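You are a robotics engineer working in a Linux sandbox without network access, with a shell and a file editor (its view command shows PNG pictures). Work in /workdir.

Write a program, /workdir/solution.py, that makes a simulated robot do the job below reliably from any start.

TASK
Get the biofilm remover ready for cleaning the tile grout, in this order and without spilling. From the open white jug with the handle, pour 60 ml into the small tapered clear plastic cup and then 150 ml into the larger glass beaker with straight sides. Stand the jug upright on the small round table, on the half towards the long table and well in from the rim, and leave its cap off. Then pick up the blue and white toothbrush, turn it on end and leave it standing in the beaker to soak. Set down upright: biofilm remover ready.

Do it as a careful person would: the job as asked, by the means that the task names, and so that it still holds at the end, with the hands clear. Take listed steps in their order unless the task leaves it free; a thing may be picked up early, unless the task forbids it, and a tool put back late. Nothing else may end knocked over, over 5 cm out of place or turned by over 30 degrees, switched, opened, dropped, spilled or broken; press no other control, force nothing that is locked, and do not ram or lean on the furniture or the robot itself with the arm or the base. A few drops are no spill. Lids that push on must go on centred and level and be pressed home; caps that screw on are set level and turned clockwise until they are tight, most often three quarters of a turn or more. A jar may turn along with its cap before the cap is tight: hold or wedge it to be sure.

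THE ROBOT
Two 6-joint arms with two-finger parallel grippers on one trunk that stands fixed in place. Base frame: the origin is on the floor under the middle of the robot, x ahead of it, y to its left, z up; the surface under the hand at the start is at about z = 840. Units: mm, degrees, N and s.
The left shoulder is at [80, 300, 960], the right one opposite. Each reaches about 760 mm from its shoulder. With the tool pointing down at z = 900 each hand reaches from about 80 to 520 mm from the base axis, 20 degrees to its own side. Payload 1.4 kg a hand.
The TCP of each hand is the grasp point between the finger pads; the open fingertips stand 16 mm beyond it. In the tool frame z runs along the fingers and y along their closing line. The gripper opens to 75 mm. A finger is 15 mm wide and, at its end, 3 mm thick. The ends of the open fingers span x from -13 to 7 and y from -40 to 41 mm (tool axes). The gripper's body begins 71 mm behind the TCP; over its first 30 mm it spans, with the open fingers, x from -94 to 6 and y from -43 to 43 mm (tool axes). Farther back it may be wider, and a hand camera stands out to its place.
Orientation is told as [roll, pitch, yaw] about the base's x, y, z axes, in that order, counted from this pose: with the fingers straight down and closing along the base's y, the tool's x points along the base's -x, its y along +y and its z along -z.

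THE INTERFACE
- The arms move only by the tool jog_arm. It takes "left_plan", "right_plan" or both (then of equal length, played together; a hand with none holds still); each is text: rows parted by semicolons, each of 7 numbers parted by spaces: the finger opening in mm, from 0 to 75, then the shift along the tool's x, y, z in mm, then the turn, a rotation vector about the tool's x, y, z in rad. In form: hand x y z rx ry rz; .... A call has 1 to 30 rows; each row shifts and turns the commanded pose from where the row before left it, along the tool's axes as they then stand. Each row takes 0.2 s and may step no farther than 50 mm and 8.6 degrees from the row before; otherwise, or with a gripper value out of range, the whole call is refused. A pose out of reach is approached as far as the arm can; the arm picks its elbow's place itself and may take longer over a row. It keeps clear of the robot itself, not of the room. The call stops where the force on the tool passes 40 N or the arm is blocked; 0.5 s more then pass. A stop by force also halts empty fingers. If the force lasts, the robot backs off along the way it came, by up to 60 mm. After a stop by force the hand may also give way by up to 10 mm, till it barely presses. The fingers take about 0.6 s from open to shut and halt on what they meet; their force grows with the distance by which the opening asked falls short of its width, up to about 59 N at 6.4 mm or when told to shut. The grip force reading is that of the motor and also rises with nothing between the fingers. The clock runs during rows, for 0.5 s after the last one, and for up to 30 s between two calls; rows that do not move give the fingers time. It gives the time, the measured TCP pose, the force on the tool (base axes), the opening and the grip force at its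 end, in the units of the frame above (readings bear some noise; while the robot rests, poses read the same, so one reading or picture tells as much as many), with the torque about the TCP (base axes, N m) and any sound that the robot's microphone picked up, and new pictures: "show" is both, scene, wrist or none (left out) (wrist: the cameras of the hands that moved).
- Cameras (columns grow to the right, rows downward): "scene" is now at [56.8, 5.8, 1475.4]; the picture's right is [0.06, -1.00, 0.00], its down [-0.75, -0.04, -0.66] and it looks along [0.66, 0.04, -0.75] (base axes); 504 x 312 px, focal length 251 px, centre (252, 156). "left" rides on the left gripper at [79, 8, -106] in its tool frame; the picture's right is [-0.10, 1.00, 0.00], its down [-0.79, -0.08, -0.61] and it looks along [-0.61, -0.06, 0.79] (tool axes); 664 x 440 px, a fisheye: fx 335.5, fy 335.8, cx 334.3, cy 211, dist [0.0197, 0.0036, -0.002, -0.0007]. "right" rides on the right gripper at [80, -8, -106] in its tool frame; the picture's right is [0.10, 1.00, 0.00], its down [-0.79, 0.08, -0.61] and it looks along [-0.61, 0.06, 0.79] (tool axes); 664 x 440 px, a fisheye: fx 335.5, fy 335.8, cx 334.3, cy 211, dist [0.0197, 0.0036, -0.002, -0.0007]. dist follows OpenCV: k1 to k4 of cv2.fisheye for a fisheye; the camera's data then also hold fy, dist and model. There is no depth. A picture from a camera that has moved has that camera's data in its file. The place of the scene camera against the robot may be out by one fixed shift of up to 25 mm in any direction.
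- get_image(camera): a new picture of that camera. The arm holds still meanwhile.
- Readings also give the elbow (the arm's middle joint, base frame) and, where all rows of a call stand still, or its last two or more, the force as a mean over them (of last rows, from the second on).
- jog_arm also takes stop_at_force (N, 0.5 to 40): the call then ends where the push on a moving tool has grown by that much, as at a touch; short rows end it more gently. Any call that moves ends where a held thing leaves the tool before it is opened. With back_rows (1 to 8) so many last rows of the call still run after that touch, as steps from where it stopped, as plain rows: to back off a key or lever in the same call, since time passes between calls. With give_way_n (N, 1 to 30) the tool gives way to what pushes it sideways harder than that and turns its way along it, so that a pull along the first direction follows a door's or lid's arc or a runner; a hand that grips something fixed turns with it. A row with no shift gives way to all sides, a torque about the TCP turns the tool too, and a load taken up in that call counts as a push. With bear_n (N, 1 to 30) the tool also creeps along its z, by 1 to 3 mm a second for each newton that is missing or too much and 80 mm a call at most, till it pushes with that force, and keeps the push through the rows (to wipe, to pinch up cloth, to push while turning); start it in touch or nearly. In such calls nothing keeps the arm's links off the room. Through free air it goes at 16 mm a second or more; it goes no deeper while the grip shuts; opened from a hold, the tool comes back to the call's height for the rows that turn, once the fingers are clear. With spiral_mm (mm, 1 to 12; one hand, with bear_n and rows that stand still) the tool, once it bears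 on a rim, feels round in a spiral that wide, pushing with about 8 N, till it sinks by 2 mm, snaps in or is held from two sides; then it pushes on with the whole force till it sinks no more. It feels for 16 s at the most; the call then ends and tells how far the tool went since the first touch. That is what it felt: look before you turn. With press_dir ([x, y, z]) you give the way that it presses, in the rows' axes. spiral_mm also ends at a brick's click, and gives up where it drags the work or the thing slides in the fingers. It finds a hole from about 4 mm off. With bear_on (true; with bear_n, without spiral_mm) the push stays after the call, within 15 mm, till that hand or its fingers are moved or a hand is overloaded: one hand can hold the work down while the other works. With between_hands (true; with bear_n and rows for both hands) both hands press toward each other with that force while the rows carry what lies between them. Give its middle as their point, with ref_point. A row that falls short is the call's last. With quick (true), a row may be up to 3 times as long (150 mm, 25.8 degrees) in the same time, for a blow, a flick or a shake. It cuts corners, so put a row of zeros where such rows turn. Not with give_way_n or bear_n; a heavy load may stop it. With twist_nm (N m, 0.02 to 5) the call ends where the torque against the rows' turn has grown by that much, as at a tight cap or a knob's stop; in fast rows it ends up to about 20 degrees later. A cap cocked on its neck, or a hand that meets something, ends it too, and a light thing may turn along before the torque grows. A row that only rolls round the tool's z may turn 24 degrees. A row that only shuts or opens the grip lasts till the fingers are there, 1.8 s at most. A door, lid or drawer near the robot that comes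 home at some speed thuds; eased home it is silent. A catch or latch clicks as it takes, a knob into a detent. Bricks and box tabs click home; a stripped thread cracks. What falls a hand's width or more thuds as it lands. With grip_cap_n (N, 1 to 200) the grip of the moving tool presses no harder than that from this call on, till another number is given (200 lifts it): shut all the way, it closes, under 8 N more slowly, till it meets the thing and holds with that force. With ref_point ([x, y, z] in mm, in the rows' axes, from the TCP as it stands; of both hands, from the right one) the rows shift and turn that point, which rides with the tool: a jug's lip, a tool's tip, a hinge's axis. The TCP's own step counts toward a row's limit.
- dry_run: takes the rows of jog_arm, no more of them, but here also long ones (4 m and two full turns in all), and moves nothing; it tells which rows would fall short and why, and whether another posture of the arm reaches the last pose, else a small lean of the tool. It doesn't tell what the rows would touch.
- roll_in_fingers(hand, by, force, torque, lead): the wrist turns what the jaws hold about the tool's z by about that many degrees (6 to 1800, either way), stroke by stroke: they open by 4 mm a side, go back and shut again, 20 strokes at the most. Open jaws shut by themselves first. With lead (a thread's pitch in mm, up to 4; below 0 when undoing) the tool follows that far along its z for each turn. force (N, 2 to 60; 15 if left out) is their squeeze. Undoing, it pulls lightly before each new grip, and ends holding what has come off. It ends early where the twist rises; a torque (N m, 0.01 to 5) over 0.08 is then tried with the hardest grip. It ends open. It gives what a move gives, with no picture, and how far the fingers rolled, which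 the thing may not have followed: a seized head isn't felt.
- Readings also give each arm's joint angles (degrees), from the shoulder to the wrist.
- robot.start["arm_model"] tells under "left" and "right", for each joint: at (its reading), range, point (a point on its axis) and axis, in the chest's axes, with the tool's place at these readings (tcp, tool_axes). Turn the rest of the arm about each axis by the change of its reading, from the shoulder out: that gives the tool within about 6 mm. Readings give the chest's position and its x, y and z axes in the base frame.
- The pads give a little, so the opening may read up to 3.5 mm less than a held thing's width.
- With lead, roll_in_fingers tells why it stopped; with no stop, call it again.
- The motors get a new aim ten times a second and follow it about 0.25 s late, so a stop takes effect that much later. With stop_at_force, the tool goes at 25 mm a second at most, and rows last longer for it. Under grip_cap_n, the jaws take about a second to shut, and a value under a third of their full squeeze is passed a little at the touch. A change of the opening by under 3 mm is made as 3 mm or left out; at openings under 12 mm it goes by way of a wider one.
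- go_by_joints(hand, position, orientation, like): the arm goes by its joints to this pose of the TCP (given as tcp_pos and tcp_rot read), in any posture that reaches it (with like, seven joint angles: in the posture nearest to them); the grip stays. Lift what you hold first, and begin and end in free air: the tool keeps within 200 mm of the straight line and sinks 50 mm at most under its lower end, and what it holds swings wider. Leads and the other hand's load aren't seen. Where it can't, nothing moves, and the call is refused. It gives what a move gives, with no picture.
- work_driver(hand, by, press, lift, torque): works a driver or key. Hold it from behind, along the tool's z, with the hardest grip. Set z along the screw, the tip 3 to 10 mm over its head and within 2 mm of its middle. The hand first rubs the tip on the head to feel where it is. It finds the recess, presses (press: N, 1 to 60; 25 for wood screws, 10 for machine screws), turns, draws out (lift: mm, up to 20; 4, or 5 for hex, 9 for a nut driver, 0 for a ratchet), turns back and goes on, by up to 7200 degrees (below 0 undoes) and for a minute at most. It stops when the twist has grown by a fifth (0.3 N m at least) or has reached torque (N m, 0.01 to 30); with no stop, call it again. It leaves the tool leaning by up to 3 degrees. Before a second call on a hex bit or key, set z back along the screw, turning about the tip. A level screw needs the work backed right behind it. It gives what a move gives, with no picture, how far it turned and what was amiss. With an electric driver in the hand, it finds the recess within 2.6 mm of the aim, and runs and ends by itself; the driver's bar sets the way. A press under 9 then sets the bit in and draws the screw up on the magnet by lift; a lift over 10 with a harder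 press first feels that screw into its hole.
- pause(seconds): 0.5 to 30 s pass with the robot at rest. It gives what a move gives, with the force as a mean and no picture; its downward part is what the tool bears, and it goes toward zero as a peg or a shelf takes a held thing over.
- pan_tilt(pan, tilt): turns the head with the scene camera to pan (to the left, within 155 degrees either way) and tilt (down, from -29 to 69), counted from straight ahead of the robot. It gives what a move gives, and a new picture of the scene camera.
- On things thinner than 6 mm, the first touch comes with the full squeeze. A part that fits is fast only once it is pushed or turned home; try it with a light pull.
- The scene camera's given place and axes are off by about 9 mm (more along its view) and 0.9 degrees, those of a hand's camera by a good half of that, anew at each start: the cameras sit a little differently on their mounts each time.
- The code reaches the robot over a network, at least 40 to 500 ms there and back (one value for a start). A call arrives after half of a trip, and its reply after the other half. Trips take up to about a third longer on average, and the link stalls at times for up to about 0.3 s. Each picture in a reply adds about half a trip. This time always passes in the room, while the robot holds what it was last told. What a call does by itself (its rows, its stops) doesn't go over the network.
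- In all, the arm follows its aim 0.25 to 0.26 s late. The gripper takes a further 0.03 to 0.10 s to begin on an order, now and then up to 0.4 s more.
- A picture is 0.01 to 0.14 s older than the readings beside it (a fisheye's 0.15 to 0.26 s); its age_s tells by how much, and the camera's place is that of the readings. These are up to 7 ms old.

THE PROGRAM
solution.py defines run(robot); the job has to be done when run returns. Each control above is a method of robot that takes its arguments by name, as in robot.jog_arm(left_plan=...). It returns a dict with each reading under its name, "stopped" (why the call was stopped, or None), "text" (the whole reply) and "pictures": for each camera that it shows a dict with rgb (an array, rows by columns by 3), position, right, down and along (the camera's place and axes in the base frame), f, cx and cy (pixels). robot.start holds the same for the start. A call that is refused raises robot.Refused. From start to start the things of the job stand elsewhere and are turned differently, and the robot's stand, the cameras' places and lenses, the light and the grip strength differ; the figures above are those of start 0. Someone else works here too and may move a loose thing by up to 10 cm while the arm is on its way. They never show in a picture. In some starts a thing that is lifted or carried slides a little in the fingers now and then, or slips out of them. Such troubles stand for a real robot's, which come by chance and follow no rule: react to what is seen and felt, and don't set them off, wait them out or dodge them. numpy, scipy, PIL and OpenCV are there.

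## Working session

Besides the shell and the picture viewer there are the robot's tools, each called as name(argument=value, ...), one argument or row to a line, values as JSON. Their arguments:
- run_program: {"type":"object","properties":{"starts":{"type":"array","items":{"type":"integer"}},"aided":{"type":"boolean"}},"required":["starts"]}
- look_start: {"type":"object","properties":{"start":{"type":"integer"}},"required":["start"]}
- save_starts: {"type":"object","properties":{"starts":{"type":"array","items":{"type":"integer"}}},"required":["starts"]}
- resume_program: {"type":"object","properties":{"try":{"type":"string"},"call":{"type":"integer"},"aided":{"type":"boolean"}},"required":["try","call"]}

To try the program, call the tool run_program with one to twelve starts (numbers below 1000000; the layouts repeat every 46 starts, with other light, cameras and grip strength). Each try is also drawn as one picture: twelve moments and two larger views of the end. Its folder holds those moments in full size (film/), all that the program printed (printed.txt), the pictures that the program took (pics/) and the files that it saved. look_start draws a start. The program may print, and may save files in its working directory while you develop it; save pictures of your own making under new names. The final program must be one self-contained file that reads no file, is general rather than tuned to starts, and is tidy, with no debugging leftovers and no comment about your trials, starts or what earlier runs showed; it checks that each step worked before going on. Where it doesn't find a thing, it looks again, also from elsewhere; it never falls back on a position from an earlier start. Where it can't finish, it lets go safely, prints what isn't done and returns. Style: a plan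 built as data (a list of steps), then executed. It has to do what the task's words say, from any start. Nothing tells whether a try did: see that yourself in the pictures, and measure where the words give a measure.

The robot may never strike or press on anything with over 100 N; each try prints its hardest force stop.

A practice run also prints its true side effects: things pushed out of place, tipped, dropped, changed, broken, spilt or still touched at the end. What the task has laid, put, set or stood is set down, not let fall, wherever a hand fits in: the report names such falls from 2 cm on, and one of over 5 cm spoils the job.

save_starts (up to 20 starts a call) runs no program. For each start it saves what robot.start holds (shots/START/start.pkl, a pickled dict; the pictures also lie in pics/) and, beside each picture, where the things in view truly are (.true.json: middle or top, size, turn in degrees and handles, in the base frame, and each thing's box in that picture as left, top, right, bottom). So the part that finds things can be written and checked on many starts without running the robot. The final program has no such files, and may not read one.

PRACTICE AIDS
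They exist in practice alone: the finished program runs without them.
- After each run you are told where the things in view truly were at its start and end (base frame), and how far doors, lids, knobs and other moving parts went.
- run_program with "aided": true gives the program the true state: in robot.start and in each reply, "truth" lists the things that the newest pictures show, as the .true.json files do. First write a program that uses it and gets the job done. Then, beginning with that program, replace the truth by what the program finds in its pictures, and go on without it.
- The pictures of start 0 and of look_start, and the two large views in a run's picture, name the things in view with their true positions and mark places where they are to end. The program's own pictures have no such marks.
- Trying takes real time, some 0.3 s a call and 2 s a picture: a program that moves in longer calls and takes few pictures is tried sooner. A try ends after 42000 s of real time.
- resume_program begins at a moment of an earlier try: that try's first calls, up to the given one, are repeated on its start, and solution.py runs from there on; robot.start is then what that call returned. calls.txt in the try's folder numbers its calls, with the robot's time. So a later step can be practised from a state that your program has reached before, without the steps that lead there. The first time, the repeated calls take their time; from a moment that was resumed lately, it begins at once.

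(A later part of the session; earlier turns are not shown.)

```bash
cd /workdir && cat src/d_x_gauge.py src/e_plan.py
```

```text
# ---------------------------------------------------------------- watching a vessel fill

class Gauge:
    """Watches a vessel from a resting camera. Against the red table, liquid looks greyer than the empty vessel."""

    def __init__(self, view, vessel, pose):
        self.vessel, self.levels = vessel, np.arange(0, vessel.height - 8, 0.5)
        front, high = bearing(place(invert(pose), view.pose[0])), self.levels[:, None, None]

        def wall(middle, span):
            ways = np.array([towards(middle + aside) for aside in np.linspace(-span, span, 41)])
            return place(pose, vessel.inner(high) * ways + high * UP)

        floor = [ring(k / 10 * vessel.inner(0), vessel.floor, count=4 * k) for k in range(1, 9)]
        self.parts = wall(front + 180, 55), wall(front, 70)[6:50], place(pose, np.vstack(floor))
        self.zero([view])

    def redness(self, view):
        """How red the far wall, the foot of the near wall and the floor look."""
        light = [np.log(lookup(blur(view.rgb, 0.7), view.project(part)) + 4) for part in self.parts]
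        return [part[..., 0] - part[..., 1:].mean(-1) for part in light]

    def zero(self, views):
        self.empty = [np.mean(parts, axis=0) for parts in zip(*map(self.redness, views))]

    def is_gone(self, view):
        """Whether the bare table shows where the vessel stood."""
        return np.percentile((self.redness(view)[1] - self.empty[1]).mean(0), 75) > 0.12

    def read(self, view, before):
        """Volumes, and how well each suits a picture; `before` is what the vessel held when the gauge was zeroed."""
        wall, _, floor = (old - new for old, new in zip(self.empty, self.redness(view)))
        rows, volumes = np.median(wall, axis=1), self.vessel.volume(self.levels)
        padded = np.pad(rows, 10, 'edge')
        edge = np.array([padded[k + 3:k + 10].mean() - padded[k + 11:k + 20].mean() for k in range(len(rows))])
        peak = np.clip(edge / np.maximum(maximum_filter1d(edge, 17), self.vessel.faint), 0, 1) ** 4
        return volumes, self.weigh(peak, volumes - before, None if before else floor.mean() - np.median(rows) > 0.025)

    @staticmethod
    def weigh(peak, gains, wet):
        above = np.array([peak[k + 9:k + 60].max(initial=0) for k in range(len(peak))])
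        top = peak * (1 - 0.9 * above)
        fit = 0.01 + gaussian_filter1d(top, 3.0) + 0.5 * gaussian_filter1d(top, 12.0) + 0.03 * (1 - peak.max()) * (gains < 4)
        chance = 0.98 - 0.96 * np.exp(-np.maximum(gains, 0) / 1.5)
        return fit if wet is None else fit * (chance if wet else 1 - chance)


class Flow:
    """What has run into a vessel: many guesses at the tilt where the jug begins to pour and at how freely it runs.

    The stream grows about with the square of the liquid that stands above the lip.
    """
    COUNT = 5000

    def __init__(self, onset, ml_a_degree, poured, when, tilt):
        noise = np.random.default_rng(0).standard_normal((4, self.COUNT))
        self.onset, self.ml_a_degree = onset + 3.0 * noise[0], ml_a_degree * np.exp(0.12 * noise[1])
        self.freeness, self.lag = 0.00114 * np.exp(0.35 * noise[2]), 0.25 * np.exp(0.4 * noise[3])
        self.poured, self.belief = np.full(self.COUNT, poured), np.zeros(self.COUNT)
        self.time, self.tilts = when, [(when, tilt)]

    @property
    def tilt(self):
        return self.tilts[-1][1]

    def tipped(self, when, tilt):
        """Notes a move of the jug by the time at which its call ended."""
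        self.tilts += [(when - 0.5, self.tilt), (when - 0.2, tilt)]

    def likely(self, values, share=0.5):
        """The value that a share of the guesses, weighed by the readings, lies below."""
        order = np.argsort(values)
        weights = np.cumsum(np.exp(self.belief[order] - self.belief.max()))
        return float(values[order[np.searchsorted(weights, share * weights[-1])]])

    def stream(self, tilt, poured):
        return self.freeness * np.maximum(self.ml_a_degree * (tilt - self.onset) - poured, 0) ** 2

    def volumes(self, when):
        poured, span = self.poured, np.maximum(when - self.time, 0) / 16
        for step in range(16):
            tilt = np.interp(self.time + (step + 0.5) * span - self.lag, *zip(*self.tilts))
            stream = self.stream(tilt, poured)
            poured = poured + span * stream / (1 + span * np.sqrt(self.freeness * stream))
        return poured

    def forecast(self, when):
        """The volume and the last stream, were the jug tipped back at a time."""
        poured = self.volumes(when + self.lag)
        return self.likely(poured), self.likely(self.stream(self.tilt, poured))

    def tilt_for(self, stream, when):
        """The tilt that gives about so many ml a second, and by no likely guess much more than twice that."""
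        poured = self.volumes(when)
        return min(self.likely(self.onset + (poured + np.sqrt(times * stream / self.freeness)) / self.ml_a_degree, share)
                   for times, share in ((1.0, 0.4), (2.0, 0.06)))

    def weigh(self, when, volumes, fit):
        """Takes in a reading of the gauge; older ones fade."""
        self.poured, self.time = self.volumes(when), when
        self.belief = 0.85 * self.belief + np.log(np.interp(self.poured, volumes, fit))


# ---------------------------------------------------------------- planning: free moves and looks

PARK = {'left': (np.array([300.0, 380.0, 1030.0]), aim(15, 80)),
        'right': (np.array([250.0, -520.0, 1030.0]), aim(-48, 80))}


def joint_line(hand, start, goal):
    """Poses, each a short step from the last, on the way along which all joints turn evenly."""
    first, last = joints(hand, start)[0], joints(hand, goal)[0]
    coarse = [chain(hand, q)[0] for q in np.linspace(first, last, 9)]
    steps = max(max(np.linalg.norm(b[0] - a[0]) / 36, np.linalg.norm(turn_of(a[1].T @ b[1])) / 6.5)
                for a, b in zip(coarse, coarse[1:]))
    return [chain(hand, q)[0] for q in np.linspace(first, last, int(8 * steps) + 2)[1:]]


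def plan_travel(hand, start, goal, posts, other, carried=np.zeros((0, 3))):
    """Poses of a way that keeps the arm and what it carries off the table, the posts and the other arm."""
    tree = cKDTree(other)

    def clearance(pose):
        cloud = np.vstack([arm_cloud(hand, pose), place(pose, carried)])
        return min(room(cloud, posts), cloud[:, 2].min() - TABLE,
                   tree.query(cloud, distance_upper_bound=60)[0].min() - 15)

    def drawn_in(pose, back, up):
        return shifted(pose, up * UP + back * towards(bearing(ARM_BASE[hand] - pose[0])))

    def leg(a, b):
        key = id(a), id(b)
        if key not in legs:
            way = joint_line(hand, a, b)
            legs[key] = way, min(map(clearance, way))
        return legs[key]

    detours = ((0, 60), (50, 50), (110, 30), (50, 140), (150, 110), (220, 60))
    firsts, lasts = ([[]] + [[pose] for pose in (drawn_in(end, *detour) for detour in detours) if ease(hand, pose) > 3]
                     for end in (start, goal))
    halfway = (joints(hand, start)[0] + joints(hand, goal)[0]) / 2 + [0, -10, -10, 0, 0, 0]
    scattered = [chain(hand, q)[0] for q in halfway + np.random.default_rng(0).normal(0, 20, (24, 6))]
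    middles = [[], [PARK[hand]]] + [[pose] for pose in scattered if ease(hand, pose) > 3 and clearance(pose) > 40]
    routes = sorted(([start] + first + middle + last + [goal] for first in firsts for middle in middles for last in lasts),
                    key=lambda stops: sum(50 + np.linalg.norm(b[0] - a[0]) for a, b in zip(stops, stops[1:])))
    wanted, best, legs = min(25.0, clearance(start) - 2, clearance(goal) - 2), (0.0, None), {}
    for stops in routes:
        ways, rooms = zip(*(leg(a, b) for a, b in zip(stops, stops[1:])))
        if min(rooms) >= wanted:
            return sum(ways, [])
        best = max(best, (min(rooms), sum(ways, [])), key=lambda one: one[0])
    if best[1] is None:
        raise Trouble('the %s arm has no clear way' % hand)
    return best[1]


def camera_at(hand, spot, azimuth, dip):
    """Tool pose that puts the hand's camera on a spot."""
    rot = aim(azimuth, dip)
    return spot - rot @ CAMERA_ON_TOOL[hand], rot


def plan_look(hand, target, azimuth, distance, slope, posts):
    """A pose whose camera sees a point from as near as may be to an azimuth, a distance and a slope."""
    options = [(abs(aside) + farther / 3 + 1.5 * abs(steeper) + 0.6 * abs(askew), aside, farther, steeper, askew)
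               for aside in range(-60, 61, 10) for farther in range(0, 301, 25)
               for steeper in (-16, -8, 0, 8) for askew in (-20, 0, 20)]
    for _, aside, farther, steeper, askew in sorted(options):
        sight = aim(azimuth + aside, slope + steeper)[:, 2]
        pose = camera_at(hand, target - (distance + farther) * sight, azimuth + aside + askew, slope + steeper + 27)
        if ease(hand, pose) > 12:
            cloud = arm_cloud(hand, pose)
            if min(room(cloud, posts), cloud[:, 2].min() - TABLE) > 40:
                return pose
    raise Trouble('the %s hand has no place to look from' % hand)


# ---------------------------------------------------------------- planning: taking the jug

def body_grip(depth, dip):
    """The tool in the jug's frame, across the body from behind, so far ahead of the jug's back."""
    return np.array([depth - 63.5, 0.0, 122.0 - 0.9 * dip]), aim(0, dip)


BODY_GRIPS = [body_grip(depth, dip) for depth in (46, 37) for dip in (13, 0)]


def neck_grip(azimuth, dip):
    return NECK - 7 * UP - 3 * towards(azimuth), aim(azimuth, dip)


def approach(jug, grip):
    """The tool well behind the jug and a little high, just behind it, and in the grip."""
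    pose, outside = compose(jug, grip), grip[0][0] + 63.5 + 16
    return [shifted(pose, high * UP - back * jug[1][:, 0]) for back, high in ((outside + 42, 28), (outside + 14, 3), (0, 0))]


def can_take(jug, grip, posts, spare=12.0):
    """Whether the right hand can go in and out behind the jug, and lift it."""
    poses = approach(jug, grip)
    return (min(ease('right', pose) for pose in poses + [shifted(poses[-1], 70 * UP)]) > spare
            and min(room(place(pose, HAND_CLOUD), posts) for pose in poses) > 10)


def plan_twist(jug, body, posts, table):
    """One stroke that turns the standing jug by its neck towards where a body grip can take it: grip and jug poses."""
    heading, best = heading_of(jug), (np.inf, None, None)
    slides = [np.zeros(3)] + [far * towards(way) for far in (12, 24) for way in range(0, 360, 45)]

    def handy(pose):
        return (ease('right', pose) > 14 and ease('right', backed(pose, 50)) > 6
                and room(place(pose, HAND_CLOUD), posts) > 20)

    grips = [(max(0.0, 50 - abs(abs(azimuth) - 90)) * weight + 5 * (dip < 30), neck_grip(azimuth, dip))
             for dip, weight in ((38, 0.3), (28, 0.7)) for azimuth in range(-170, 181, 10)]
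    grips = [(awkward, grip) for awkward, grip in grips if handy(compose(jug, grip))]
    for sense in (-1, 1):
        good = [can_take((jug[0], rz(heading + sense * angle)), body, posts) for angle in range(0, 360, 4)]
        need = 4 * max(range(4, 90), key=lambda k: sum(good[k - 3:k + 4]) - k / 90)
        for slide in slides:
            way = [(jug[0] + slide * min(1.0, angle / min(need, 50)), rz(heading + sense * angle))
                   for angle in np.linspace(0, need, need // 7 + 2)]
            feet = np.vstack([place(pose, JUG_FOOT) for pose in way[1:]])
            cost = (8 * max(0.0, 16 - min(room(feet, posts), inside(table, feet).min())) + np.linalg.norm(slide)
                    + 0.3 * need + 30 * (not can_take(way[-1], body, posts)))
            for awkward, grip in grips:
                if cost + awkward < best[0]:
                    count = next((k for k, pose in enumerate(way) if not handy(compose(pose, grip))), len(way))
                    left = need * (len(way) - count) / (len(way) - 1)
                    if count > 2:
                        best = min(best, (cost + awkward + left + 15 * (left > 15), grip, way[:count]), key=lambda one: one[0])
    if best[1] is None:
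        raise Trouble('the jug cannot be reached by its neck')
    return best[1:]


def plan_stand(grip, posts, table, brush):
    """Poses for the jug on the small table's half towards the long table, the best first.

    They keep away from the rim and from other things, and leave the hand room to take the toothbrush.
    """
    spots = place(table, block((-36, 170), (-150, 150), (0, 0), 12)[::2])
    others = [post for post in posts if post[3] > 30]
    grips = [g for g in UPENDING_GRIPS + MOVING_GRIPS if first_grip(brush, [g], others, 10) is not None][:6:5]
    hands = [place(compose(brush, g), hand_cloud(BRUSH_OPENING)) for g in grips]
    found = []
    for spot in spots[inside(table, spots) > 95]:
        ahead = place(invert(table), spot)[0]
        for heading in radial(spot) + np.arange(-70, 81, 10):
            jug = (spot, rz(heading))
            foot = place(jug, JUG_FOOT)
            free, rim = room(foot, posts), inside(table, foot).min()
            if free > 10 and rim > 45:
                handy = max([room(hand, posts_of('jug', jug)) for hand in hands], default=30.0)
                found.append((0.15 * max(0, 32 - free) ** 2 + max(0, 15 - ahead) + max(0, -ahead) + max(0, 22 - handy)
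                              + 0.3 * max(0, 95 - rim) + 0.1 * abs(heading - radial(spot)), jug))
    return (jug for _, jug in sorted(found, key=lambda one: one[0]) if can_take(jug, grip, posts))


# ---------------------------------------------------------------- planning: the pours

LIP_GAP, LIP_AHEAD = 21.0, 2.0


class Stance:
    """The jug by the place of its lip, its heading, the side that it tips to (from the spout) and its tilt."""

    def __init__(self, lip, heading, side, tilt):
        self.lip, self.heading, self.side, self.tilt = np.array(lip, float), heading, side, tilt

    def but(self, **changes):
        return Stance(**{**vars(self), **changes})

    def toward(self, other, share):
        return Stance(**{k: v + share * (getattr(other, k) - v) for k, v in vars(self).items()})

    def pose(self):
        rot = rz(self.heading + self.side) @ ry(self.tilt) @ rz(-self.side)
        return self.lip - rot @ lip_on_jug(self.side), rot

    def raised(self, by):
        return self.but(lip=self.lip + by * UP)


def lip_on_jug(side):
    return NECK + NECK_RADIUS * towards(side)


def upright(jug, side):
    """The stance of an upright jug."""
    return Stance(place(jug, lip_on_jug(side)), heading_of(jug), side, 0.0)


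def beside(stance):
    """The upright jug where a tilted one has its body."""
    return upright((on_table(place(stance.pose(), [0, 0, 70])), rz(stance.heading)), stance.side)


class Site:
    """What the held jug has to keep clear of: the low things, which it is lifted over, and the pail."""

    def __init__(self, places, grip):
        self.grip, self.cloud = grip, np.vstack([JUG_CLOUD, place(grip, HAND_CLOUD)])
        self.pail = places['pail'][0]
        self.low = [post for name in places if name not in ('pail', 'jug') for post in posts_of(name, places[name])]

    def spare(self, stance):
        return ease('right', compose(stance.pose(), self.grip))

    def free(self, stance):
        return THINGS['pail'].room(place(stance.pose(), self.cloud) - self.pail)

    def headroom(self, stance, side, floor):
        return headroom(place(stance.pose(), self.cloud), self.low, side, floor)

    def carry(self, start, goal, margin=28.0):
        """Stances from one to another, lifted so that the whole way between them is clear; None if there is none."""
        legs = int(max(np.linalg.norm((goal.lip - start.lip)[:2]) / 90, abs(goal.heading - start.heading) / 25,
                       abs(goal.tilt - start.tilt) / 22)) + 1
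        wanted = min(12.0, self.free(start) - 3, self.free(goal) - 3)
        for detour in (0, 30, 60, 90, 120):
            fine = []
            for share in np.linspace(0, 1, 4 * legs + 1):
                stance = start.toward(goal, share)
                stance = stance.but(lip=stance.lip - detour * math.sin(math.pi * share) * towards(radial(stance.lip)))
                fine.append(stance.raised(TABLE - place(stance.pose(), self.cloud)[:, 2].min()))
            lifts = [margin - self.headroom(stance, 20, 10.0) for stance in fine]
            way = [fine[k].raised(max(lifts[max(0, k - 4):k + 5])) for k in range(0, len(fine), 4)]
            between = [way[k // 4].toward(way[min(legs, k // 4 + 1)], k % 4 / 4) for k in range(1, len(fine))]
            if min(map(self.free, between)) > max(wanted, 0) and min(map(self.spare, way)) > 0:
                return way
        return None


class Pour:
    """A way of pouring: the lip stays over the middle of a vessel, as low as the jug and the hand allow."""

    def __init__(self, site, name, spot, heading, side):
        self.site, self.name, self.spot, self.heading, self.side = site, name, spot, heading, side
        self.onset = float(np.interp(side, [20, 40, 60, 80, 100], [55.5, 59.2, 65.3, 72.9, 79.7]))
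        self.ml_a_degree = float(np.interp(side, [20, 60, 90], [36, 30, 28]))
        self.onset += (name == 'beaker') * 60 / self.ml_a_degree
        self.lip = on_table(spot, THINGS[name].height + LIP_GAP) + LIP_AHEAD * towards(heading + side)
        self.lip = max((self.at(self.onset + more).lip for more in (2, 8)), key=lambda lip: lip[2])

    def at(self, tilt):
        stance = Stance(self.lip, self.heading, self.side, tilt)
        margin = np.interp(self.onset - tilt, [0, 30], [9, 22])
        return stance.raised(max(0.0, margin - self.site.headroom(stance, margin / 2, 5.0)))

    def poised(self):
        """Half tilted and a little high, where the holding hand's camera sees the vessel too."""
        stance = self.at(44.0)
        return stance.raised(max(0.0, self.lip[2] + 25 - stance.lip[2]))

    def stances(self):
        return [self.poised()] + [self.at(self.onset + more) for more in (-9, 2, 8)]


def plan_pours(site, name, vessel, short=0.0):
    """Cost and way of the pours that clear everything, the lowest and roomiest first.

    Where the arm cannot bring the lip over the vessel's middle, the pours fall a little short of it.
    """
    ahead, found = radial(vessel), []
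    for side in range(30, 101, 5):
        for heading in ahead + np.arange(-51, 45, 3):
            rough = Stance(on_table(vessel, 115), heading, side, 48 + 0.3 * side)
            if site.spare(rough) > -8 and site.free(rough) > -15:
                pour = Pour(site, name, vessel, heading, side)
                stances = pour.stances()[1:]
                spare, free = min(map(site.spare, stances)), min(map(site.free, stances))
                if spare > 0 and free > 3:
                    found.append((pour.lip[2] - TABLE + 0.3 * abs(90 - side) + 0.1 * abs(heading - ahead) + 8 * short
                                  + max(0, 20 - free) ** 2 / 8 + max(0, 16 - spare) ** 2 / 8, pour))
    if not found and short < 12:
        return plan_pours(site, name, vessel - 4 * towards(ahead - 30), short + 4)
    return sorted(found, key=lambda one: one[0])


def plan_watch(vessel, busy, posts):
    """A pose for the left hand from which it sees into a vessel (x, y, radius, height) against the bare table.

    The hand and its line of sight keep clear of the busy points.
    """
    tree, foot = cKDTree(busy), on_table(vessel)
    others = [post for post in posts if np.hypot(post[0] - vessel[0], post[1] - vessel[1]) > 1]
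    options = []
    for azimuth in range(80, 205, 5):
        marks = foot + block((-0.8 * vessel[2],) * 2, (-15, 15), (0.2 * vessel[3], 0.55 * vessel[3]))[::2] @ rz(azimuth).T
        for height in (110, 135, 160, 185, 210):
            for distance in range(200, 480, 12):
                eye = foot + distance * towards(azimuth) + height * UP
                dip = math.degrees(math.atan2(height, distance - vessel[2])) + 7
                poses = [camera_at('left', eye, azimuth + 180 + askew, dip) for askew in (0, -7, 7)]
                pose = next((pose for pose in poses if ease('left', pose) > 10), None)
                if pose is not None:
                    rays = eye + (marks - eye)[:, None] * np.linspace(0.1, 1.5, 30)[:, None]
                    hits = within(rays, others)
                    hidden = tree.query(rays[:, :16].reshape(-1, 3), distance_upper_bound=16)[0].min() < 15
                    options.append((math.hypot(distance, height) + 4 * max(0, 42 - dip) + 300 * hidden
                                    + 130 * hits[:, :19].any(1).mean() + 150 * hits[:, 19:].any(1).mean(), pose))
    for _, pose in sorted(options, key=lambda one: one[0]):
        cloud = arm_cloud('left', pose)
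        if room(cloud, posts) > 25 and tree.query(cloud, distance_upper_bound=45)[0].min() > 40:
            return pose
    raise Trouble('the left hand has no place to watch from')


# ---------------------------------------------------------------- planning: the toothbrush

def brush_grip(along, azimuth, dip, lean=0.0):
    """The tool in the toothbrush's frame, on the blue grip, with the fingertips just on the table."""
    rot = rx(lean) @ aim(azimuth, dip)
    tips = np.array([[7.0, 0.0, 16.0], [-13.0, 0.0, 16.0]]) @ rot.T
    return np.array([along, 0.0, 0.0]) - tips[np.argmin(tips[:, 2])], rot


# With the first grips the hand can stand the brush head down; with the others it can only move it on the table.
UPENDING_GRIPS = [brush_grip(-42, 180, dip, lean) for lean in (0, 7, -7, 13, -13) for dip in (98, 91)]
MOVING_GRIPS = [brush_grip(along, azimuth, dip) for dip in (62, 55, 48, 41, 34) for along in (-28, -10)
                for azimuth in (180, 0)]


def first_grip(brush, grips, posts, spare):
    """The first of the grips with which the right hand can come down on the toothbrush and lift it."""
    for grip in grips:
        pose = compose(brush, grip)
        if (ease('right', pose) > spare and ease('right', shifted(pose, 45 * UP)) > spare / 2
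                and room(place(pose, hand_cloud(BRUSH_OPENING)), posts) > 8):
            return grip
    return None


def plan_relay(grip, posts, table):
    """A place to lay the held toothbrush from which it can be taken with an upending grip."""
    spots = place(table, block((-340, 200), (-240, 240), (0, 0), 20)[::2])
    spots = spots[(inside(table, spots) > 30) & (np.linalg.norm((spots - ARM_BASE['right'])[:, :2], axis=1) < 580)]
    found = []
    for spot in spots:
        for heading in range(0, 360, 15):
            brush = (spot, rz(heading))
            cloud = place(brush, BRUSH_CLOUD)
            free = min(room(cloud, posts), inside(table, cloud).min())
            if free > 25 and first_grip(brush, [grip], posts, 16) is not None:
                for rank, second in enumerate(UPENDING_GRIPS[::2]):
                    if first_grip(brush, [second], posts, 16) is not None:
                        spare = min(ease('right', compose(brush, g)) for g in (grip, second))
                        found.append((5 * rank + max(0, 40 - spare) + 0.5 * max(0, 55 - free), brush))
                        break
    if not found:
        raise Trouble('there is no place to lay the toothbrush for a new grip')
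    return min(found, key=lambda one: one[0])[1]


def head_down(tip, azimuth, lean):
    """The toothbrush's pose with the tip of its head at a point, its handle leaning along an azimuth."""
    rot = rz(azimuth) @ ry(90 + lean) @ rx(180)
    return tip - rot @ BRUSH_TIP, rot


def plan_dip(beaker, grip, posts):
    """The azimuth from which the hand has most room to lower the toothbrush into the beaker."""
    found = []
    for azimuth in radial(beaker) + np.arange(-50, 51, 5):
        poses = [compose(head_down(beaker + high * UP, azimuth, lean), grip)
                 for high, lean in ((120, 0), (50, 0), (0, 0), (0, 10))]
        poses.append(shifted(poses[-1], -70 * towards(azimuth)))
        spare = min(ease('right', pose) for pose in poses)
        free = min(room(place(pose, hand_cloud(BRUSH_OPENING)), posts) for pose in poses)
        found.append((min(spare, 25) + min(free, 35) - 100 * (min(spare, free) < 4), azimuth))
    value, azimuth = max(found)
    if value < 0:
        raise Trouble('the hand cannot reach over the beaker')
    return azimuth
```

```bash
cd /workdir && cat src/f_arm.py && sed -n 1,260p src/g_job.py
```

```text
# ---------------------------------------------------------------- the arms

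class Dropped(Exception):
    """What the hand held has left it."""


class Arm:
    """One arm. `read` is the tool's pose as the motors tell it, `pose` the same corrected by the cameras."""

    def __init__(self, robot, hand):
        self.robot, self.hand = robot, hand
        self.note(robot.start)
        self.command, self.opening = self.read, WIDE_OPEN
        self.offset, self.twist, self.doubt = np.zeros(3), np.eye(3), 3.5

    def note(self, reply):
        self.read = np.array(reply[self.hand + '_tcp_pos'], float), from_angles(*reply[self.hand + '_tcp_rot'])
        self.width, self.squeeze = reply[self.hand + '_width'], reply[self.hand + '_finger_force']
        self.time = reply['time_s']
        return reply

    @property
    def pose(self):
        return self.read[0] + self.offset, self.read[1] @ self.twist

    def as_read(self, pose):
        return pose[0] - self.offset, pose[1] @ self.twist.T

    def cloud(self):
        return arm_cloud(self.hand, self.pose)

    def picture(self, fingers=True):
        """A view from the hand, blind where its own gripper is, or only the gripper's body."""
        view = View(self.robot.get_image(camera=self.hand)['pictures'][self.hand], self.pose[0])
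        view.cover(self.hand, self.width if fingers else 160)
        view.mount = compose(invert(self.read), view.reported)
        view.pose = compose(self.pose, view.mount)
        return view

    def correct(self, pose):
        self.offset, self.twist = pose[0] - self.read[0], self.read[1].T @ pose[1]

    def learn(self, view):
        """Takes over what a corrected picture tells about the tool's true pose."""
        self.correct(compose(view.pose, invert(view.mount)))
        self.offset[2] *= 0.6

    def play(self, commands, **options):
        """Sends commanded poses as rows; False if the arm was stopped on the way."""
        for first in range(0, len(commands), 30):
            rows = []
            for pose in commands[first:first + 30]:
                shift, rot = compose(invert(self.command), pose)
                rows.append('%.1f %.3f %.3f %.3f %.5f %.5f %.5f' % (self.opening, *shift, *np.radians(turn_of(rot))))
                self.command = pose
            stopped = self.note(self.robot.jog_arm(**{self.hand + '_plan': ';'.join(rows)}, **options))['stopped']
            if stopped:
                self.command = self.read
                if 'held thing left' in stopped:
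                    raise Dropped()
                return False
        return True

    def follow(self, poses, step=36.0):
        """Moves through poses by straight steps; False if the arm was stopped."""
        commands, last = [], self.command
        for pose in map(self.as_read, poses):
            count = int(max(np.linalg.norm(pose[0] - last[0]) / (1.3 * step),
                            np.linalg.norm(turn_of(last[1].T @ pose[1])) / 8)) + 1
            commands += [blend(last, pose, (k + 1) / count) for k in range(count)]
            last = pose
        return self.play(commands)

    def settle(self, pose, within=2.5):
        """Makes up for the way in which the soft joints leave the tool off a pose."""
        for _ in range(2):
            goal = self.as_read(pose)
            miss, askew = goal[0] - self.read[0], turn_of(goal[1] @ self.read[1].T)
            if np.linalg.norm(miss) < within or np.linalg.norm(miss) > 30 or np.linalg.norm(askew) > 7:
                return
            self.play([(self.command[0] + 0.9 * miss, turn(0.7 * askew) @ self.command[1])])

    def shift(self, poses, step=12.0):
        """Like follow, but keeps the allowance that the command has over the tool's present pose."""
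        extra = self.command[0] - self.read[0]
        return self.follow([shifted(pose, extra) for pose in poses], step)

    def grip(self, opening, **options):
        self.opening = opening
        self.play([self.command] * 3, **options)

    def jump(self, command, splits=3):
        """Goes by the joints, which a heavy load does not hinder; in halves where the whole way is refused."""
        try:
            reply = self.note(self.robot.go_by_joints(hand=self.hand, position=command[0].tolist(),
                                                      orientation=angles_of(command[1])))
        except self.robot.Refused:
            if not splits:
                return False
            halfway = chain(self.hand, (joints(self.hand, self.command)[0] + joints(self.hand, command)[0]) / 2)[0]
            return self.jump(halfway, splits - 1) and self.jump(command, splits - 1)
        self.command = self.read if reply['stopped'] else command
        return not reply['stopped']

    def wait(self, seconds):
        self.note(self.robot.pause(seconds=float(np.clip(seconds, 0.5, 30))))


class Load:
    """The jug in the right hand. The joints sag under it and stick, and are commanded so as to allow for both."""
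    STICKING = np.array([0.25, 0.7, 0.35, 0.6, 0.3, 0.3])

    def __init__(self, arm, grip):
        self.arm, self.grip, self.weight, self.borne, self.clear = arm, grip, 9.0, 0.0, 0.7
        self.trail = np.array([self.STICKING, -self.STICKING])

    @property
    def pose(self):
        return compose(self.arm.pose, invert(self.grip))

    def sag(self, q):
        return self.weight * give('right', q, place(invert(self.grip), JUG_MASS_CENTRE))

    def check(self):
        if self.arm.width < 45 or self.arm.squeeze < 10:
            raise Dropped()

    def move(self, jug, borne=1.0):
        """Brings the jug to a pose, with the arm bearing a share of its weight."""
        goal, now, last = (joints('right', pose)[0] for pose in
                           (self.arm.as_read(compose(jug, self.grip)), self.arm.read, self.arm.command))
        rising, moving = (goal > now).astype(int), np.abs(goal - now) > 0.2
        each = np.arange(6)
        slack = np.where(moving, self.trail[rising, each], now - last - self.borne * self.sag(now))
        command = np.clip(goal - borne * self.sag(goal) - slack * (borne == 1), JOINT_LOW, JOINT_HIGH)
        arrived = self.arm.jump(chain('right', command)[0])
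        self.check()
        self.borne, then = borne, joints('right', self.arm.read)[0]
        if arrived and borne == 1:
            change = np.where(moving, then - command - self.sag(then) - slack, 0.0)
            self.trail += 0.45 * change
            self.trail[rising, each] += 0.25 * change
        return arrived


# ---------------------------------------------------------------- the job

class Dose:
    """A pour that is timed by the gauge. Pictures tell no time, so the robot's clock is reckoned on between moves."""

    def __init__(self, job, pour, gauge):
        self.job, self.pour, self.gauge, self.before = job, pour, gauge, job.poured[pour.name]
        self.trip = self.epoch = 0.0
        job.right.wait(0.5)
        self.set_clock()
        gauge.zero([job.left.picture() for _ in range(3)])
        job.right.wait(0.5)
        self.trip = max(0.04, (job.right.time - 0.5 - self.now()) / 5.5)
        self.set_clock()
        self.flow = Flow(pour.onset + job.late - self.before / pour.ml_a_degree, pour.ml_a_degree, self.before,
                         self.now(), job.stance(pour.side).tilt)

    def set_clock(self):
        self.epoch = self.job.right.time + self.trip / 2 - time.process_time()

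    def now(self):
        return self.epoch + time.process_time()

    def sleep(self, seconds):
        time.sleep(max(seconds, 0.0))
        self.epoch += max(seconds, 0.0)

    def onset(self):
        return self.flow.likely(self.flow.onset) + self.before / self.pour.ml_a_degree

    def tip(self, tilt):
        self.job.bring(self.pour.at(tilt))
        self.set_clock()
        self.flow.tipped(self.job.right.time, self.job.stance(self.pour.side).tilt)

    def read(self, after):
        self.sleep(after)
        asked, view = self.now(), self.job.left.picture()
        self.epoch += 1.5 * self.trip
        self.flow.weigh(asked + self.trip / 2 - view.age, *self.gauge.read(view, self.before))
        self.job.poured[self.pour.name] = self.flow.likely(self.flow.poured)

    def run(self, amount):
        """Tips the jug until it runs well, watches the level rise and tips it back in time."""
        flow, trip, looks = self.flow, self.trip, 2
        for _ in range(50):
            poured, stream = flow.forecast(self.now() + trip / 2 + 0.35)
            short, wait = amount - poured, max(0.0, 0.3 - 1.5 * trip if looks else 0.45 - trip)
            if short < max(stream * (wait + 1.5 * trip + 0.2), 0.02 * amount):
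                self.sleep(min(short / max(stream, 1.0), 2.0))
                break
            wanted = np.clip(short / (1.6 + 2 * trip), 6.0, 6.0 + amount / 7.5)
            tilt = min(flow.tilt_for(wanted, self.now() + 1.0), flow.tilt + 4, self.pour.onset + 16)
            if looks > (stream > 5) and tilt > flow.tilt + 0.9 and short > stream * (1.6 + 3 * trip):
                self.tip(tilt)
                looks = 0
            else:
                self.read(wait)
                looks += 1
        self.tip(flow.tilt - 10)
        for after in (0.8, 0.3, 0.3):
            self.read(after)


class Job:
    """The steps of the job, and what is known of the table and the things on it."""

    def __init__(self, robot):
        self.robot = robot
        self.left, self.right = Arm(robot, 'left'), Arm(robot, 'right')
        self.table, self.places = None, {}
        self.load, self.last_seen, self.side, self.brush_grip = None, None, 90.0, None
        self.poured, self.late = {'cup': 0.0, 'beaker': 0.0}, 0.0

    # ------------------------------------------------------------ moving about and looking

    def posts(self, *without):
        posts = [post for name, pose in self.places.items() if name not in without for post in posts_of(name, pose)]
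        if self.table is not None:
            posts += [(*place(self.table, [LONG_TABLE_EDGE + 230, y, 0])[:2], 160, 175) for y in range(500, 1200, 100)]
        return posts

    def travel(self, arm, goal, carried=np.zeros((0, 3))):
        busy = (self.right if arm is self.left else self.left).cloud()
        if arm is self.left and self.load:
            busy = np.vstack([busy, place(self.load.pose, JUG_CLOUD)])
        if not arm.follow(plan_travel(arm.hand, arm.pose, goal, self.posts(), busy, carried)):
            raise Trouble('the %s arm met something on its way' % arm.hand)

    def look(self, arm):
        """A view from a hand, set right by the planks and the known things, whose places it brings up to date."""
        view = arm.picture()
        flat = level_by_planks(view, self.table, arm.doubt)
        shift, value = match(view, self.places, 40.0)
        if value > 0.6:
            view.pose = shifted(view.pose, shift)
        arm.learn(view)
        if flat and value > 0.6:
            arm.doubt = 2.2
            for name in [name for name in self.places if in_sight(view, name, self.places) > 0.6]:
                pose, value = nudge(view, THINGS[name], self.places[name], 6.0)
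                if value > THINGS[name].sure:
                    self.places[name] = blend(self.places[name], pose, 0.6)
        if arm is self.right:
            self.shift_map(-arm.offset * [1, 1, 0], view)
        return view

    def shift_map(self, by, view):
        """Keeps the places in the terms of the right arm, which does the work."""
        self.table, view.pose = shifted(self.table, by), shifted(view.pose, by)
        self.places = {name: shifted(pose, by) for name, pose in self.places.items()}
        for arm in (self.left, self.right):
            arm.offset = arm.offset + by

    def look_at(self, arm, target, azimuth, distance, slope):
        arm.opening = WIDE_OPEN
        self.travel(arm, plan_look(arm.hand, target, azimuth, distance, slope, self.posts()))
        return self.look(arm)

    def find(self, name, views, radius=None):
        """Searches pictures for a thing, all over the small table or so far round its last place."""
        thing, old = THINGS[name], self.places.get(name)
        spots = place(self.table, block((-OVAL[0], OVAL[0]), (-OVAL[1], OVAL[1]), (0, 0), thing.step)[::2])
        taken = [(x, y, 0.85 * r + 0.7 * thing.posts[0][1], 1) for x, y, r, high in self.posts(name) if high > 30]
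        spots = spots[(inside(self.table, spots) > -15) & ~within(spots + UP / 2, taken)]
        headings = [0] if thing.round else np.arange(0, 360, 12)
        if radius:
            spots = np.vstack([spots[np.linalg.norm(spots - old[0], axis=1) < radius], old[0]])
            headings = [0] if thing.round else heading_of(old) + np.arange(-48, 49, 12)
        pose = search(views, thing, spots, headings, thing.step)[0]
        value = max(likeness(view, thing, pose[0][None], pose[1][None], 1.0, True)[0] for view in views)
        if radius:
            near, near_value = nudge(views[-1], thing, old, 5.0)
            if near_value > max(thing.sure, value * (0.8 if isinstance(thing, Vessel) else 1.0)):
                pose, value = near, near_value
        if value > thing.sure:
            self.places[name] = pose
        return value > thing.sure

    def see(self, name, azimuth, distance, slope):
        """Finds a thing again with the right hand's camera; from other sides, then from afar, if need be."""
        target = self.places[name][0] + THINGS[name].posts[0][2] / 2.5 * UP
        for aside, farther, radius in ((0, 0, 125), (-30, 70, 160), (25, 70, None)):
            if self.find(name, [self.look_at(self.right, target, azimuth + aside, distance + farther, slope)], radius):
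                return
        self.survey()

    def survey(self):
        """Finds the small table and the things on it."""
        for arm in (self.left, self.right):
            arm.opening = WIDE_OPEN
            if self.table is None:
                arm.follow([shifted(arm.pose, [-50, 0, 130])])
            self.travel(arm, PARK[arm.hand])
        for pan, tilt in ((-12, 42), (-24, 47), (2, 36)):
            scene = View(self.robot.pan_tilt(pan=pan, tilt=tilt)['pictures']['scene'])
            table, value = find_table(scene)
            if value > 0.55:
                break
        else:
            raise Trouble('the small table was not found')
        self.table, self.places, views = table, {}, []
        for name in ('pail', 'jug', 'brush', 'cap'):
            self.find(name, [scene])
        for arm, x, y, azimuth in SURVEY:
            arm = getattr(self, arm)
            views.append(self.look_at(arm, place(self.table, [x, y, 40]), azimuth, 370, 36))
            if len(views) > 1:
                self.travel(arm, PARK[arm.hand])
                scene.pose = shifted(scene.pose, match(scene, self.places, 40.0)[0])
                missing = [name for name in THINGS if name not in self.places and not self.find(name, views + [scene])]
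                if set(missing) <= {'cap'}:
                    return
        raise Trouble('the %s was not found' % missing[0])

    def close_look(self, point):
        """Sets the right arm's pose right against a point of the jug before it; False if the jug is not there."""
        arm, known = self.right, self.places['jug']
        seen, value = locate(arm.picture(), THINGS['jug'], known, np.array(point), 12.0, (2.0, 2.0, 1.5))
        miss = place(seen, point) - place(known, point)
        if value < 0.4 or np.linalg.norm(miss) > 45 or abs(miss @ arm.pose[1][:, 1]) > 24:
            return False
        arm.correct(compose(compose(known, invert(seen)), arm.pose))
        return True

    # ------------------------------------------------------------ the jug

    def choose_grips(self):
        """The grips on the jug from which both vessels are poured into well, the best first."""
        costs = []
        for grip in BODY_GRIPS:
            plans = [plan_pours(Site(self.places, grip), name, self.places[name][0]) for name in ('cup', 'beaker')]
            costs.append(sum(weight * (plan[0][0] if plan else 1000) for weight, plan in zip((1, 0.5), plans))
                         - 1.2 * grip[0][0] + 0.3 * grip[0][2])
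        return [BODY_GRIPS[k] for k in np.argsort(costs) if costs[k] < min(costs) + 8]

    def see_jug(self):
        jug = self.places['jug']
        self.see('jug', radial(jug[0]) + np.clip(wrap(heading_of(jug) - radial(jug[0])), -30, 30), 310, 29)

    def twist_jug(self, body):
        """Takes the standing jug by its neck and turns it on the table."""
        arm = self.right
        grip, way = plan_twist(self.places['jug'], body, self.posts('jug'), self.table)
        pose = compose(self.places['jug'], grip)
        arm.opening = NECK_OPENING
        self.travel(arm, backed(pose, 50))
        arm.settle(backed(pose, 50))
        if not self.close_look(NECK):
            return
        arm.shift([pose])
        arm.settle(pose)
        arm.grip(0, grip_cap_n=200)
        if 25 < arm.width < 42:
            held = compose(invert(self.places['jug']), arm.pose)
            arm.follow([shifted(compose(jug, held), -3 * UP) for jug in way[1:]], 12)
            self.places['jug'] = flat_on_table(compose(arm.pose, invert(held)))
            arm.follow([arm.pose])
        arm.grip(NECK_OPENING + 6)
        arm.follow([backed(arm.pose, 50)], 15)

    def grasp_jug(self, grip):
        arm, (far, near, goal) = self.right, approach(self.places['jug'], grip)
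        self.travel(arm, far)
        for pose in (far, near):
            arm.shift([pose])
            arm.settle(pose)
            if not self.close_look([-63.5, 0, 115]):
                return False
        arm.settle(near, 1.5)
        arm.shift([goal])
        arm.grip(0, grip_cap_n=200)
        self.load = Load(arm, grip)
        if not (56 < arm.width < 66 and self.see_load() and self.load.grip[0][0] > grip[0][0] - 9):
            self.leave_jug()
        return self.load is not None

    def see_load(self, view=None):
        """Looks how the jug sits in the hand; False if it cannot be told or has slid too far."""
        load, view, jug = self.load, view or self.right.picture(fingers=False), THINGS['jug']
        seen, value = locate(view, jug, load.pose, load.grip[0], (7, 3, 8), (1.5, 4, 0.5))
        if value < 0.85 * load.clear:
            wider = locate(view, jug, load.pose, load.grip[0], (14, 4, 20), (2, 10, 0.5))
            seen, value = max((seen, value), wider, key=lambda one: one[1])
        if value < 0.45:
            return False
        load.grip, load.clear = compose(invert(seen), self.right.pose), value
        return load.grip[0][0] > -36 and load.grip[0][2] < 152

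    def leave_jug(self):
        arm = self.right
        arm.grip(WIDE_OPEN)
        back = -unit(arm.pose[1][:, 2] * [1, 1, 0])
        start, self.load = shifted(arm.pose, arm.command[0] - arm.read[0]), None
        arm.follow([shifted(start, 80 * back + 4 * UP), shifted(start, 105 * back + 30 * UP)], 15)

    def take_jug(self):
        if self.load:
```

```bash
cd /workdir && sed -n 260,610p src/g_job.py
```

```text
        if self.load:
            return
        grips = None
        for _ in range(9):
            self.see_jug()
            grips = grips or self.choose_grips()
            grip = next((grip for grip in grips if can_take(self.places['jug'], grip, self.posts('jug'))), None)
            if grip is None:
                self.twist_jug(grips[0])
            elif self.grasp_jug(grip):
                self.carry([upright(shifted(self.places.pop('jug'), 38 * UP), 90)])
                return
        raise Trouble('the jug could not be picked up')

    def carry(self, way, wary=True):
        for stance in way:
            self.bring(stance)
            if not self.see_load() and wary:
                raise Trouble('the jug does not sit well in the hand')

    def bring(self, stance):
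        self.last_seen = self.load.pose
        if not self.load.move(stance.pose()):
            raise Trouble('the jug met something on its way')

    def stance(self, side):
        """The held jug's stance, taken as tipping to a side."""
        lip, rot = place(self.load.pose, lip_on_jug(side)), self.load.pose[1]
        axis = rot @ towards(side + 90)
        return Stance(lip, wrap(bearing(axis) - 90 - side), side, math.degrees(math.acos(min(1.0, rot[2, 2]))))

    def straighten(self, stance):
        """Draws the tilted jug back from a vessel and brings it upright."""
        site, ahead, goals = Site(self.places, self.load.grip), radial(stance.lip), [beside(stance)]
        for back in (130, 180, 80, 230):
            for swing in (0, -12, 12):
                lip = ARM_BASE['right'] + rz(swing) @ (stance.lip - back * towards(ahead) - ARM_BASE['right'])
                goals.append(Stance(lip, 0.5 * (stance.heading + ahead), stance.side, 0.0))
        for goal in goals:
            way = site.carry(stance, goal)
            if way:
                return self.carry(way, False)
        raise Trouble('there is no way back from the pour')

    def way_to(self, site, stance):
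        """Stances that take the jug to a tilted one, upright for as long as there is room."""
        start = self.stance(stance.side)
        legs = [site.carry(start, beside(stance)), site.carry(beside(stance), stance)]
        if all(legs):
            return legs[0][:-1] + [max(legs[0][-1], legs[1][0], key=lambda s: s.lip[2])] + legs[1][1:]
        return site.carry(start, stance)

    def watch(self, name, busy):
        """Brings the left hand to where it sees into a vessel, clear of the busy points, and sets it right by that."""
        arm, vessel = self.left, THINGS[name]
        for _ in range(3):
            before = self.places[name][0]
            self.travel(arm, plan_watch(posts_of(name, self.places[name])[0], busy, self.posts()))
            view = self.look(arm)
            if self.find(name, [view], 125):
                known = self.places[name]
                seen = locate(view, vessel, known, vessel.height / 2 * UP, 3.0, 0.5)[0]
                view.pose = compose(compose(known, invert(seen)), view.pose)
                arm.correct(compose(view.pose, invert(view.mount)))
                return Gauge(view, vessel, known)
            if not self.find(name, [self.look_at(arm, before + 30 * UP, -45, 340, 36)]):
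                break
        raise Trouble('the %s was not found again' % name)

    def prepare(self, name):
        """Plans a pour and the way to it, and sets the left hand to watch it."""
        for _ in range(3):
            site, vessel = Site(self.places, self.load.grip), self.places[name][0]
            plans = ((pour, self.way_to(site, pour.poised())) for _, pour in plan_pours(site, name, vessel)[:20])
            pour, way = next((plan for plan in plans if plan[1]), (None, None))
            if pour is None:
                raise Trouble('there is no way to pour into the ' + name)
            gauge = self.watch(name, np.vstack([np.vstack([place(stance.pose(), JUG_CLOUD),
                                                           arm_cloud('right', compose(stance.pose(), site.grip))])
                                                for stance in pour.stances() + way]))
            moved = self.places[name][0] - vessel
            if np.linalg.norm(moved) < 12:
                site = Site(self.places, self.load.grip)
                return Pour(site, name, pour.spot + moved, pour.heading, pour.side), way, gauge
        raise Trouble('the %s does not stay in its place' % name)

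    def sight_lip(self, pour, gauge, stance, doubt):
        """Takes the jug to a stance, and corrects its pose by where both hands' cameras see it against the vessel.

        Returns False if the vessel has left its place.
        """
        self.bring(stance)
        arm, vessel, known, sightings = self.right, THINGS[pour.name], self.places[pour.name], []
        own, watch = arm.picture(fingers=False), self.left.picture()
        if not self.see_load(own):
            raise Trouble('the jug does not sit well in the hand')
        if gauge.is_gone(watch):
            self.find(pour.name, [watch], 125)
            return False
        jug, lip, middle = self.load.pose, lip_on_jug(pour.side), 0.7 * vessel.height * UP
        seen, value = locate(watch, THINGS['jug'], jug, lip, doubt, 2.0)
        if value > 0.38:
            sightings.append((place(seen, lip) - place(jug, lip), place(jug, lip) - watch.pose[0], 2.0, 10.0))
        rot = blend(jug, seen, 0.6 * (value > 0.38))[1]
        own.cover('right', arm.width)
        own.blind(own.project(place(jug, JUG_BODY)))
        seen, value = locate(own, vessel, known, middle, doubt, 1.0)
        if value > 0.25 and Glimpse(own, vessel, seen).share > 0.3:
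            sightings.append((place(known, middle) - place(seen, middle), place(known, middle) - own.pose[0], 3.5, 20.0))
        if not sightings:
            raise Trouble('the jug is not seen over the ' + pour.name)
        arm.correct(compose((place(jug, lip) + fuse(sightings, doubt) - rot @ lip, rot), self.load.grip))
        return True

    def dose(self, pour, gauge, amount):
        """Pours into a vessel, and tops up if that leaves it short."""
        dose = Dose(self, pour, gauge)
        for _ in range(3):
            dose.run(amount)
            if self.poured[pour.name] > 0.93 * amount:
                break
        self.late = 0.7 * (dose.onset() - pour.onset)

    def pour(self, name, amount):
        for _ in range(3):
            if self.poured[name] > 0.85 * amount:
                return
            self.take_jug()
            pour, way, gauge = self.prepare(name)
            self.side = pour.side
            self.carry(way[:-1])
            aims = (way[-1], 12.0), (pour.poised(), 6.0), (pour.at(pour.onset + self.late - 10), 5.0)
            if all(self.sight_lip(pour, gauge, stance, doubt) for stance, doubt in aims):
                self.dose(pour, gauge, amount)
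            self.carry([pour.poised()], False)
            self.straighten(pour.poised())
        if self.poured[name] < 0.85 * amount:
            raise Trouble('too little has run into the ' + name)

    def stand_jug(self):
        for _ in range(3):
            self.take_jug()
            self.travel(self.left, PARK['left'])
            load, site = self.load, Site(self.places, self.load.grip)
            spots = zip(range(12), plan_stand(load.grip, self.posts(), self.table, self.places['brush']))
            plans = ((jug, site.carry(self.stance(90), upright(jug, 90))) for _, jug in spots)
            jug, way = next((plan for plan in plans if plan[1]), (None, None))
            if jug is None:
                raise Trouble('there is no place to stand the jug')
            self.carry(way, False)
            self.set_down(jug)
            self.see_jug()
            foot = self.places['jug'][0]
            if place(invert(self.table), foot)[0] > -45 and inside(self.table, foot) > 75:
                return
        raise Trouble('the jug does not stand where it should')

    def set_down(self, jug):
        load = self.load
        for high, borne in ((30, 1.0), (12, 1.0), (-8, 1.0), (-3, 0.5), (0, 0.0)):
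            self.last_seen = load.pose
            load.move(shifted(jug, high * UP), borne)
        self.right.jump(self.right.read)
        self.places['jug'] = flat_on_table(load.pose)
        self.leave_jug()

    # ------------------------------------------------------------ the toothbrush

    def grasp_brush(self, grip):
        arm = self.right
        arm.opening = BRUSH_OPENING
        above = shifted(compose(self.places['brush'], grip), 45 * UP)
        self.travel(arm, above)
        arm.settle(above)
        expected = self.places['brush'][0]
        if not self.find('brush', [arm.picture()], 40) or np.linalg.norm(self.places['brush'][0] - expected) > 28:
            return False
        pose = compose(self.places['brush'], grip)
        arm.shift([shifted(pose, 12 * UP)])
        arm.settle(shifted(pose, 12 * UP))
        arm.shift([shifted(pose, -14 * UP)], 6)
        arm.grip(0, grip_cap_n=25)
        held = compose(invert(self.places['brush']), arm.pose)
        self.brush_grip = (np.array([held[0][0], grip[0][1], grip[0][2]]), grip[1])
        away = 12 * unit((pose[0] - self.places['beaker'][0]) * [1, 1, 0])
        arm.follow([shifted(pose, 10 * UP + away / 2), shifted(pose, 45 * UP + away)], 12)
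        if 7 < arm.width < 22:
            del self.places['brush']
            return True
        self.brush_grip = None
        arm.grip(BRUSH_OPENING)
        return False

    def lay_brush(self):
        arm, grip = self.right, self.brush_grip
        brush = plan_relay(grip, self.posts(), self.table)
        pose = compose(brush, grip)
        self.travel(arm, shifted(pose, 45 * UP), place(invert(grip), BRUSH_CLOUD))
        arm.follow([shifted(pose, -8 * UP)], 8)
        self.places['brush'], self.brush_grip = brush, None
        arm.grip(BRUSH_OPENING)
        arm.follow([shifted(pose, 50 * UP)], 12)

    def take_brush(self):
        if self.brush_grip is not None:
            return
        for _ in range(6):
            self.see('brush', radial(self.places['brush'][0]), 260, 48)
            brush, posts = self.places['brush'], self.posts('brush')
            grip = first_grip(brush, UPENDING_GRIPS, posts, 8)
            if grip is not None:
                if self.grasp_brush(grip):
                    return
            else:
                grip = first_grip(brush, MOVING_GRIPS, posts, 10)
                if grip is None:
                    raise Trouble('the toothbrush is out of reach')
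                if self.grasp_brush(grip):
                    self.lay_brush()
        raise Trouble('the toothbrush could not be picked up')

    def sight_brush(self):
        """Corrects the right arm's pose by how far to the side the left hand's camera sees the toothbrush's head."""
        view, brush = self.left.picture(), compose(self.right.pose, invert(self.brush_grip))
        seen, value = locate(view, THINGS['brush'], brush, self.brush_grip[0], 12.0, 3.0)
        if value > 0.4:
            tip = place(brush, BRUSH_TIP) - view.pose[0]
            aside, sight = unit(np.cross(UP, tip)), place(seen, BRUSH_TIP) - view.pose[0]
            self.right.offset = self.right.offset + aside * (unit(sight) @ aside) * np.linalg.norm(tip)

    def brush_stands(self):
        """Whether the left hand's camera sees the toothbrush's blue grip over the beaker."""
        view, beaker = self.left.picture(), self.places['beaker'][0]
        poses = [head_down(beaker - out * towards(azimuth) + 3 * UP, azimuth, lean)
                 for azimuth in range(0, 360, 6) for out, lean in ((28, 32), (14, 25), (0, 18))]
        grips = np.array([place(pose, block((-70, -30), (0, 0), (4, 4), 5)[::4]) for pose in poses])
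        return lookup(blur(view.field('blue'), 2.5), view.project(grips)).mean(1).max() > 0.3

    def soak_brush(self):
        self.take_brush()
        arm, grip, beaker = self.right, self.brush_grip, self.places['beaker'][0]
        azimuth = plan_dip(beaker, grip, self.posts())

        def at(high, lean=0.0):
            return compose(head_down(self.places['beaker'][0] + high * UP, azimuth, lean), grip)

        busy = np.vstack([arm_cloud('right', shifted(at(high), -back * towards(azimuth)))
                          for high in (0, 120) for back in (0, 80)])
        self.watch('beaker', busy)
        self.travel(arm, shifted(at(135), -50 * towards(azimuth)), place(invert(grip), BRUSH_CLOUD))
        arm.follow([at(122)], 15)
        for high in (122, 116):
            arm.settle(at(high))
            self.sight_brush()
        if not 7 < arm.width < 22:
            raise Dropped()
        arm.settle(at(116))
        arm.shift([at(50)])
        arm.settle(at(50))
        arm.shift([at(8), at(-6, 8)], 8)
        self.brush_grip = None
        arm.grip(BRUSH_OPENING + 12)
        arm.follow([shifted(at(10, 4), -70 * towards(azimuth))], 12)
        if not self.brush_stands():
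            raise Trouble('the toothbrush does not stand in the beaker')

    # ------------------------------------------------------------ the end, and setbacks

    def park(self):
        for arm in (self.right, self.left):
            self.travel(arm, PARK[arm.hand])

    def let_go(self):
        """Takes the hand away from what has slipped out of it."""
        arm = self.right
        arm.wait(1.0)
        arm.command = arm.read
        if self.load:
            self.places['jug'] = (on_table(place(self.last_seen, JUG_MASS_CENTRE)), rz(heading_of(self.last_seen)))
            arm.grip(WIDE_OPEN)
            arm.follow([shifted(arm.pose, 20 * UP - 100 * unit(arm.pose[1][:, 2] * [1, 1, 0]))], 15)
        self.load, self.brush_grip = None, None

    def put_down(self):
        """Sets down whatever the right hand holds: in a free place, or else where it is."""
        try:
            if self.load:
                if self.stance(self.side).tilt > 15:
                    self.straighten(self.stance(self.side))
                self.stand_jug()
            elif self.brush_grip is not None:
                self.lay_brush()
        except Dropped:
            self.let_go()
        except Trouble:
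            if self.load:
                self.set_down(beside(self.stance(self.side)).pose())

    def attempt(self, step, arguments):
        """Does a step; after a slip or other trouble it frees the hand, looks over the table and tries again."""
        troubles = 0
        for retry in range(6):
            try:
                if retry:
                    self.survey()
                return step(self, *arguments)
            except Dropped:
                self.let_go()
            except Trouble:
                troubles += 1
                self.put_down()
                if troubles > 2:
                    raise
        raise Trouble('things keep slipping from the hand')


# Views of the small table: the hand, the point of the table that it looks at and the azimuth it looks along.
SURVEY = [('left', 60, 110, -60), ('left', 60, 110, -25), ('right', 0, 0, 25), ('left', 0, 0, -45), ('right', 0, 0, 55)]

PLAN = [
    ('look over the table', Job.survey, ()),
    ('pick up the jug', Job.take_jug, ()),
    ('pour 60 ml into the cup', Job.pour, ('cup', 60.0)),
    ('pour 150 ml into the beaker', Job.pour, ('beaker', 150.0)),
    ('stand the jug on the small table', Job.stand_jug, ()),
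    ('pick up the toothbrush', Job.take_brush, ()),
    ('stand the toothbrush in the beaker', Job.soak_brush, ()),
    ('take the hands clear', Job.park, ()),
]


def run(robot):
    job = Job(robot)
    for index, (words, step, arguments) in enumerate(PLAN):
        try:
            job.attempt(step, arguments)
        except (Trouble, Dropped, robot.Refused) as trouble:
            print('Stopped: %s. Not done: %s.' % (trouble, '; '.join(words for words, _, _ in PLAN[index:])))
            with contextlib.suppress(Trouble, Dropped, robot.Refused):
                job.put_down()
                job.park()
            return
    print('Biofilm remover ready: about %(cup).0f ml in the cup, %(beaker).0f ml in the beaker.' % job.poured)
```

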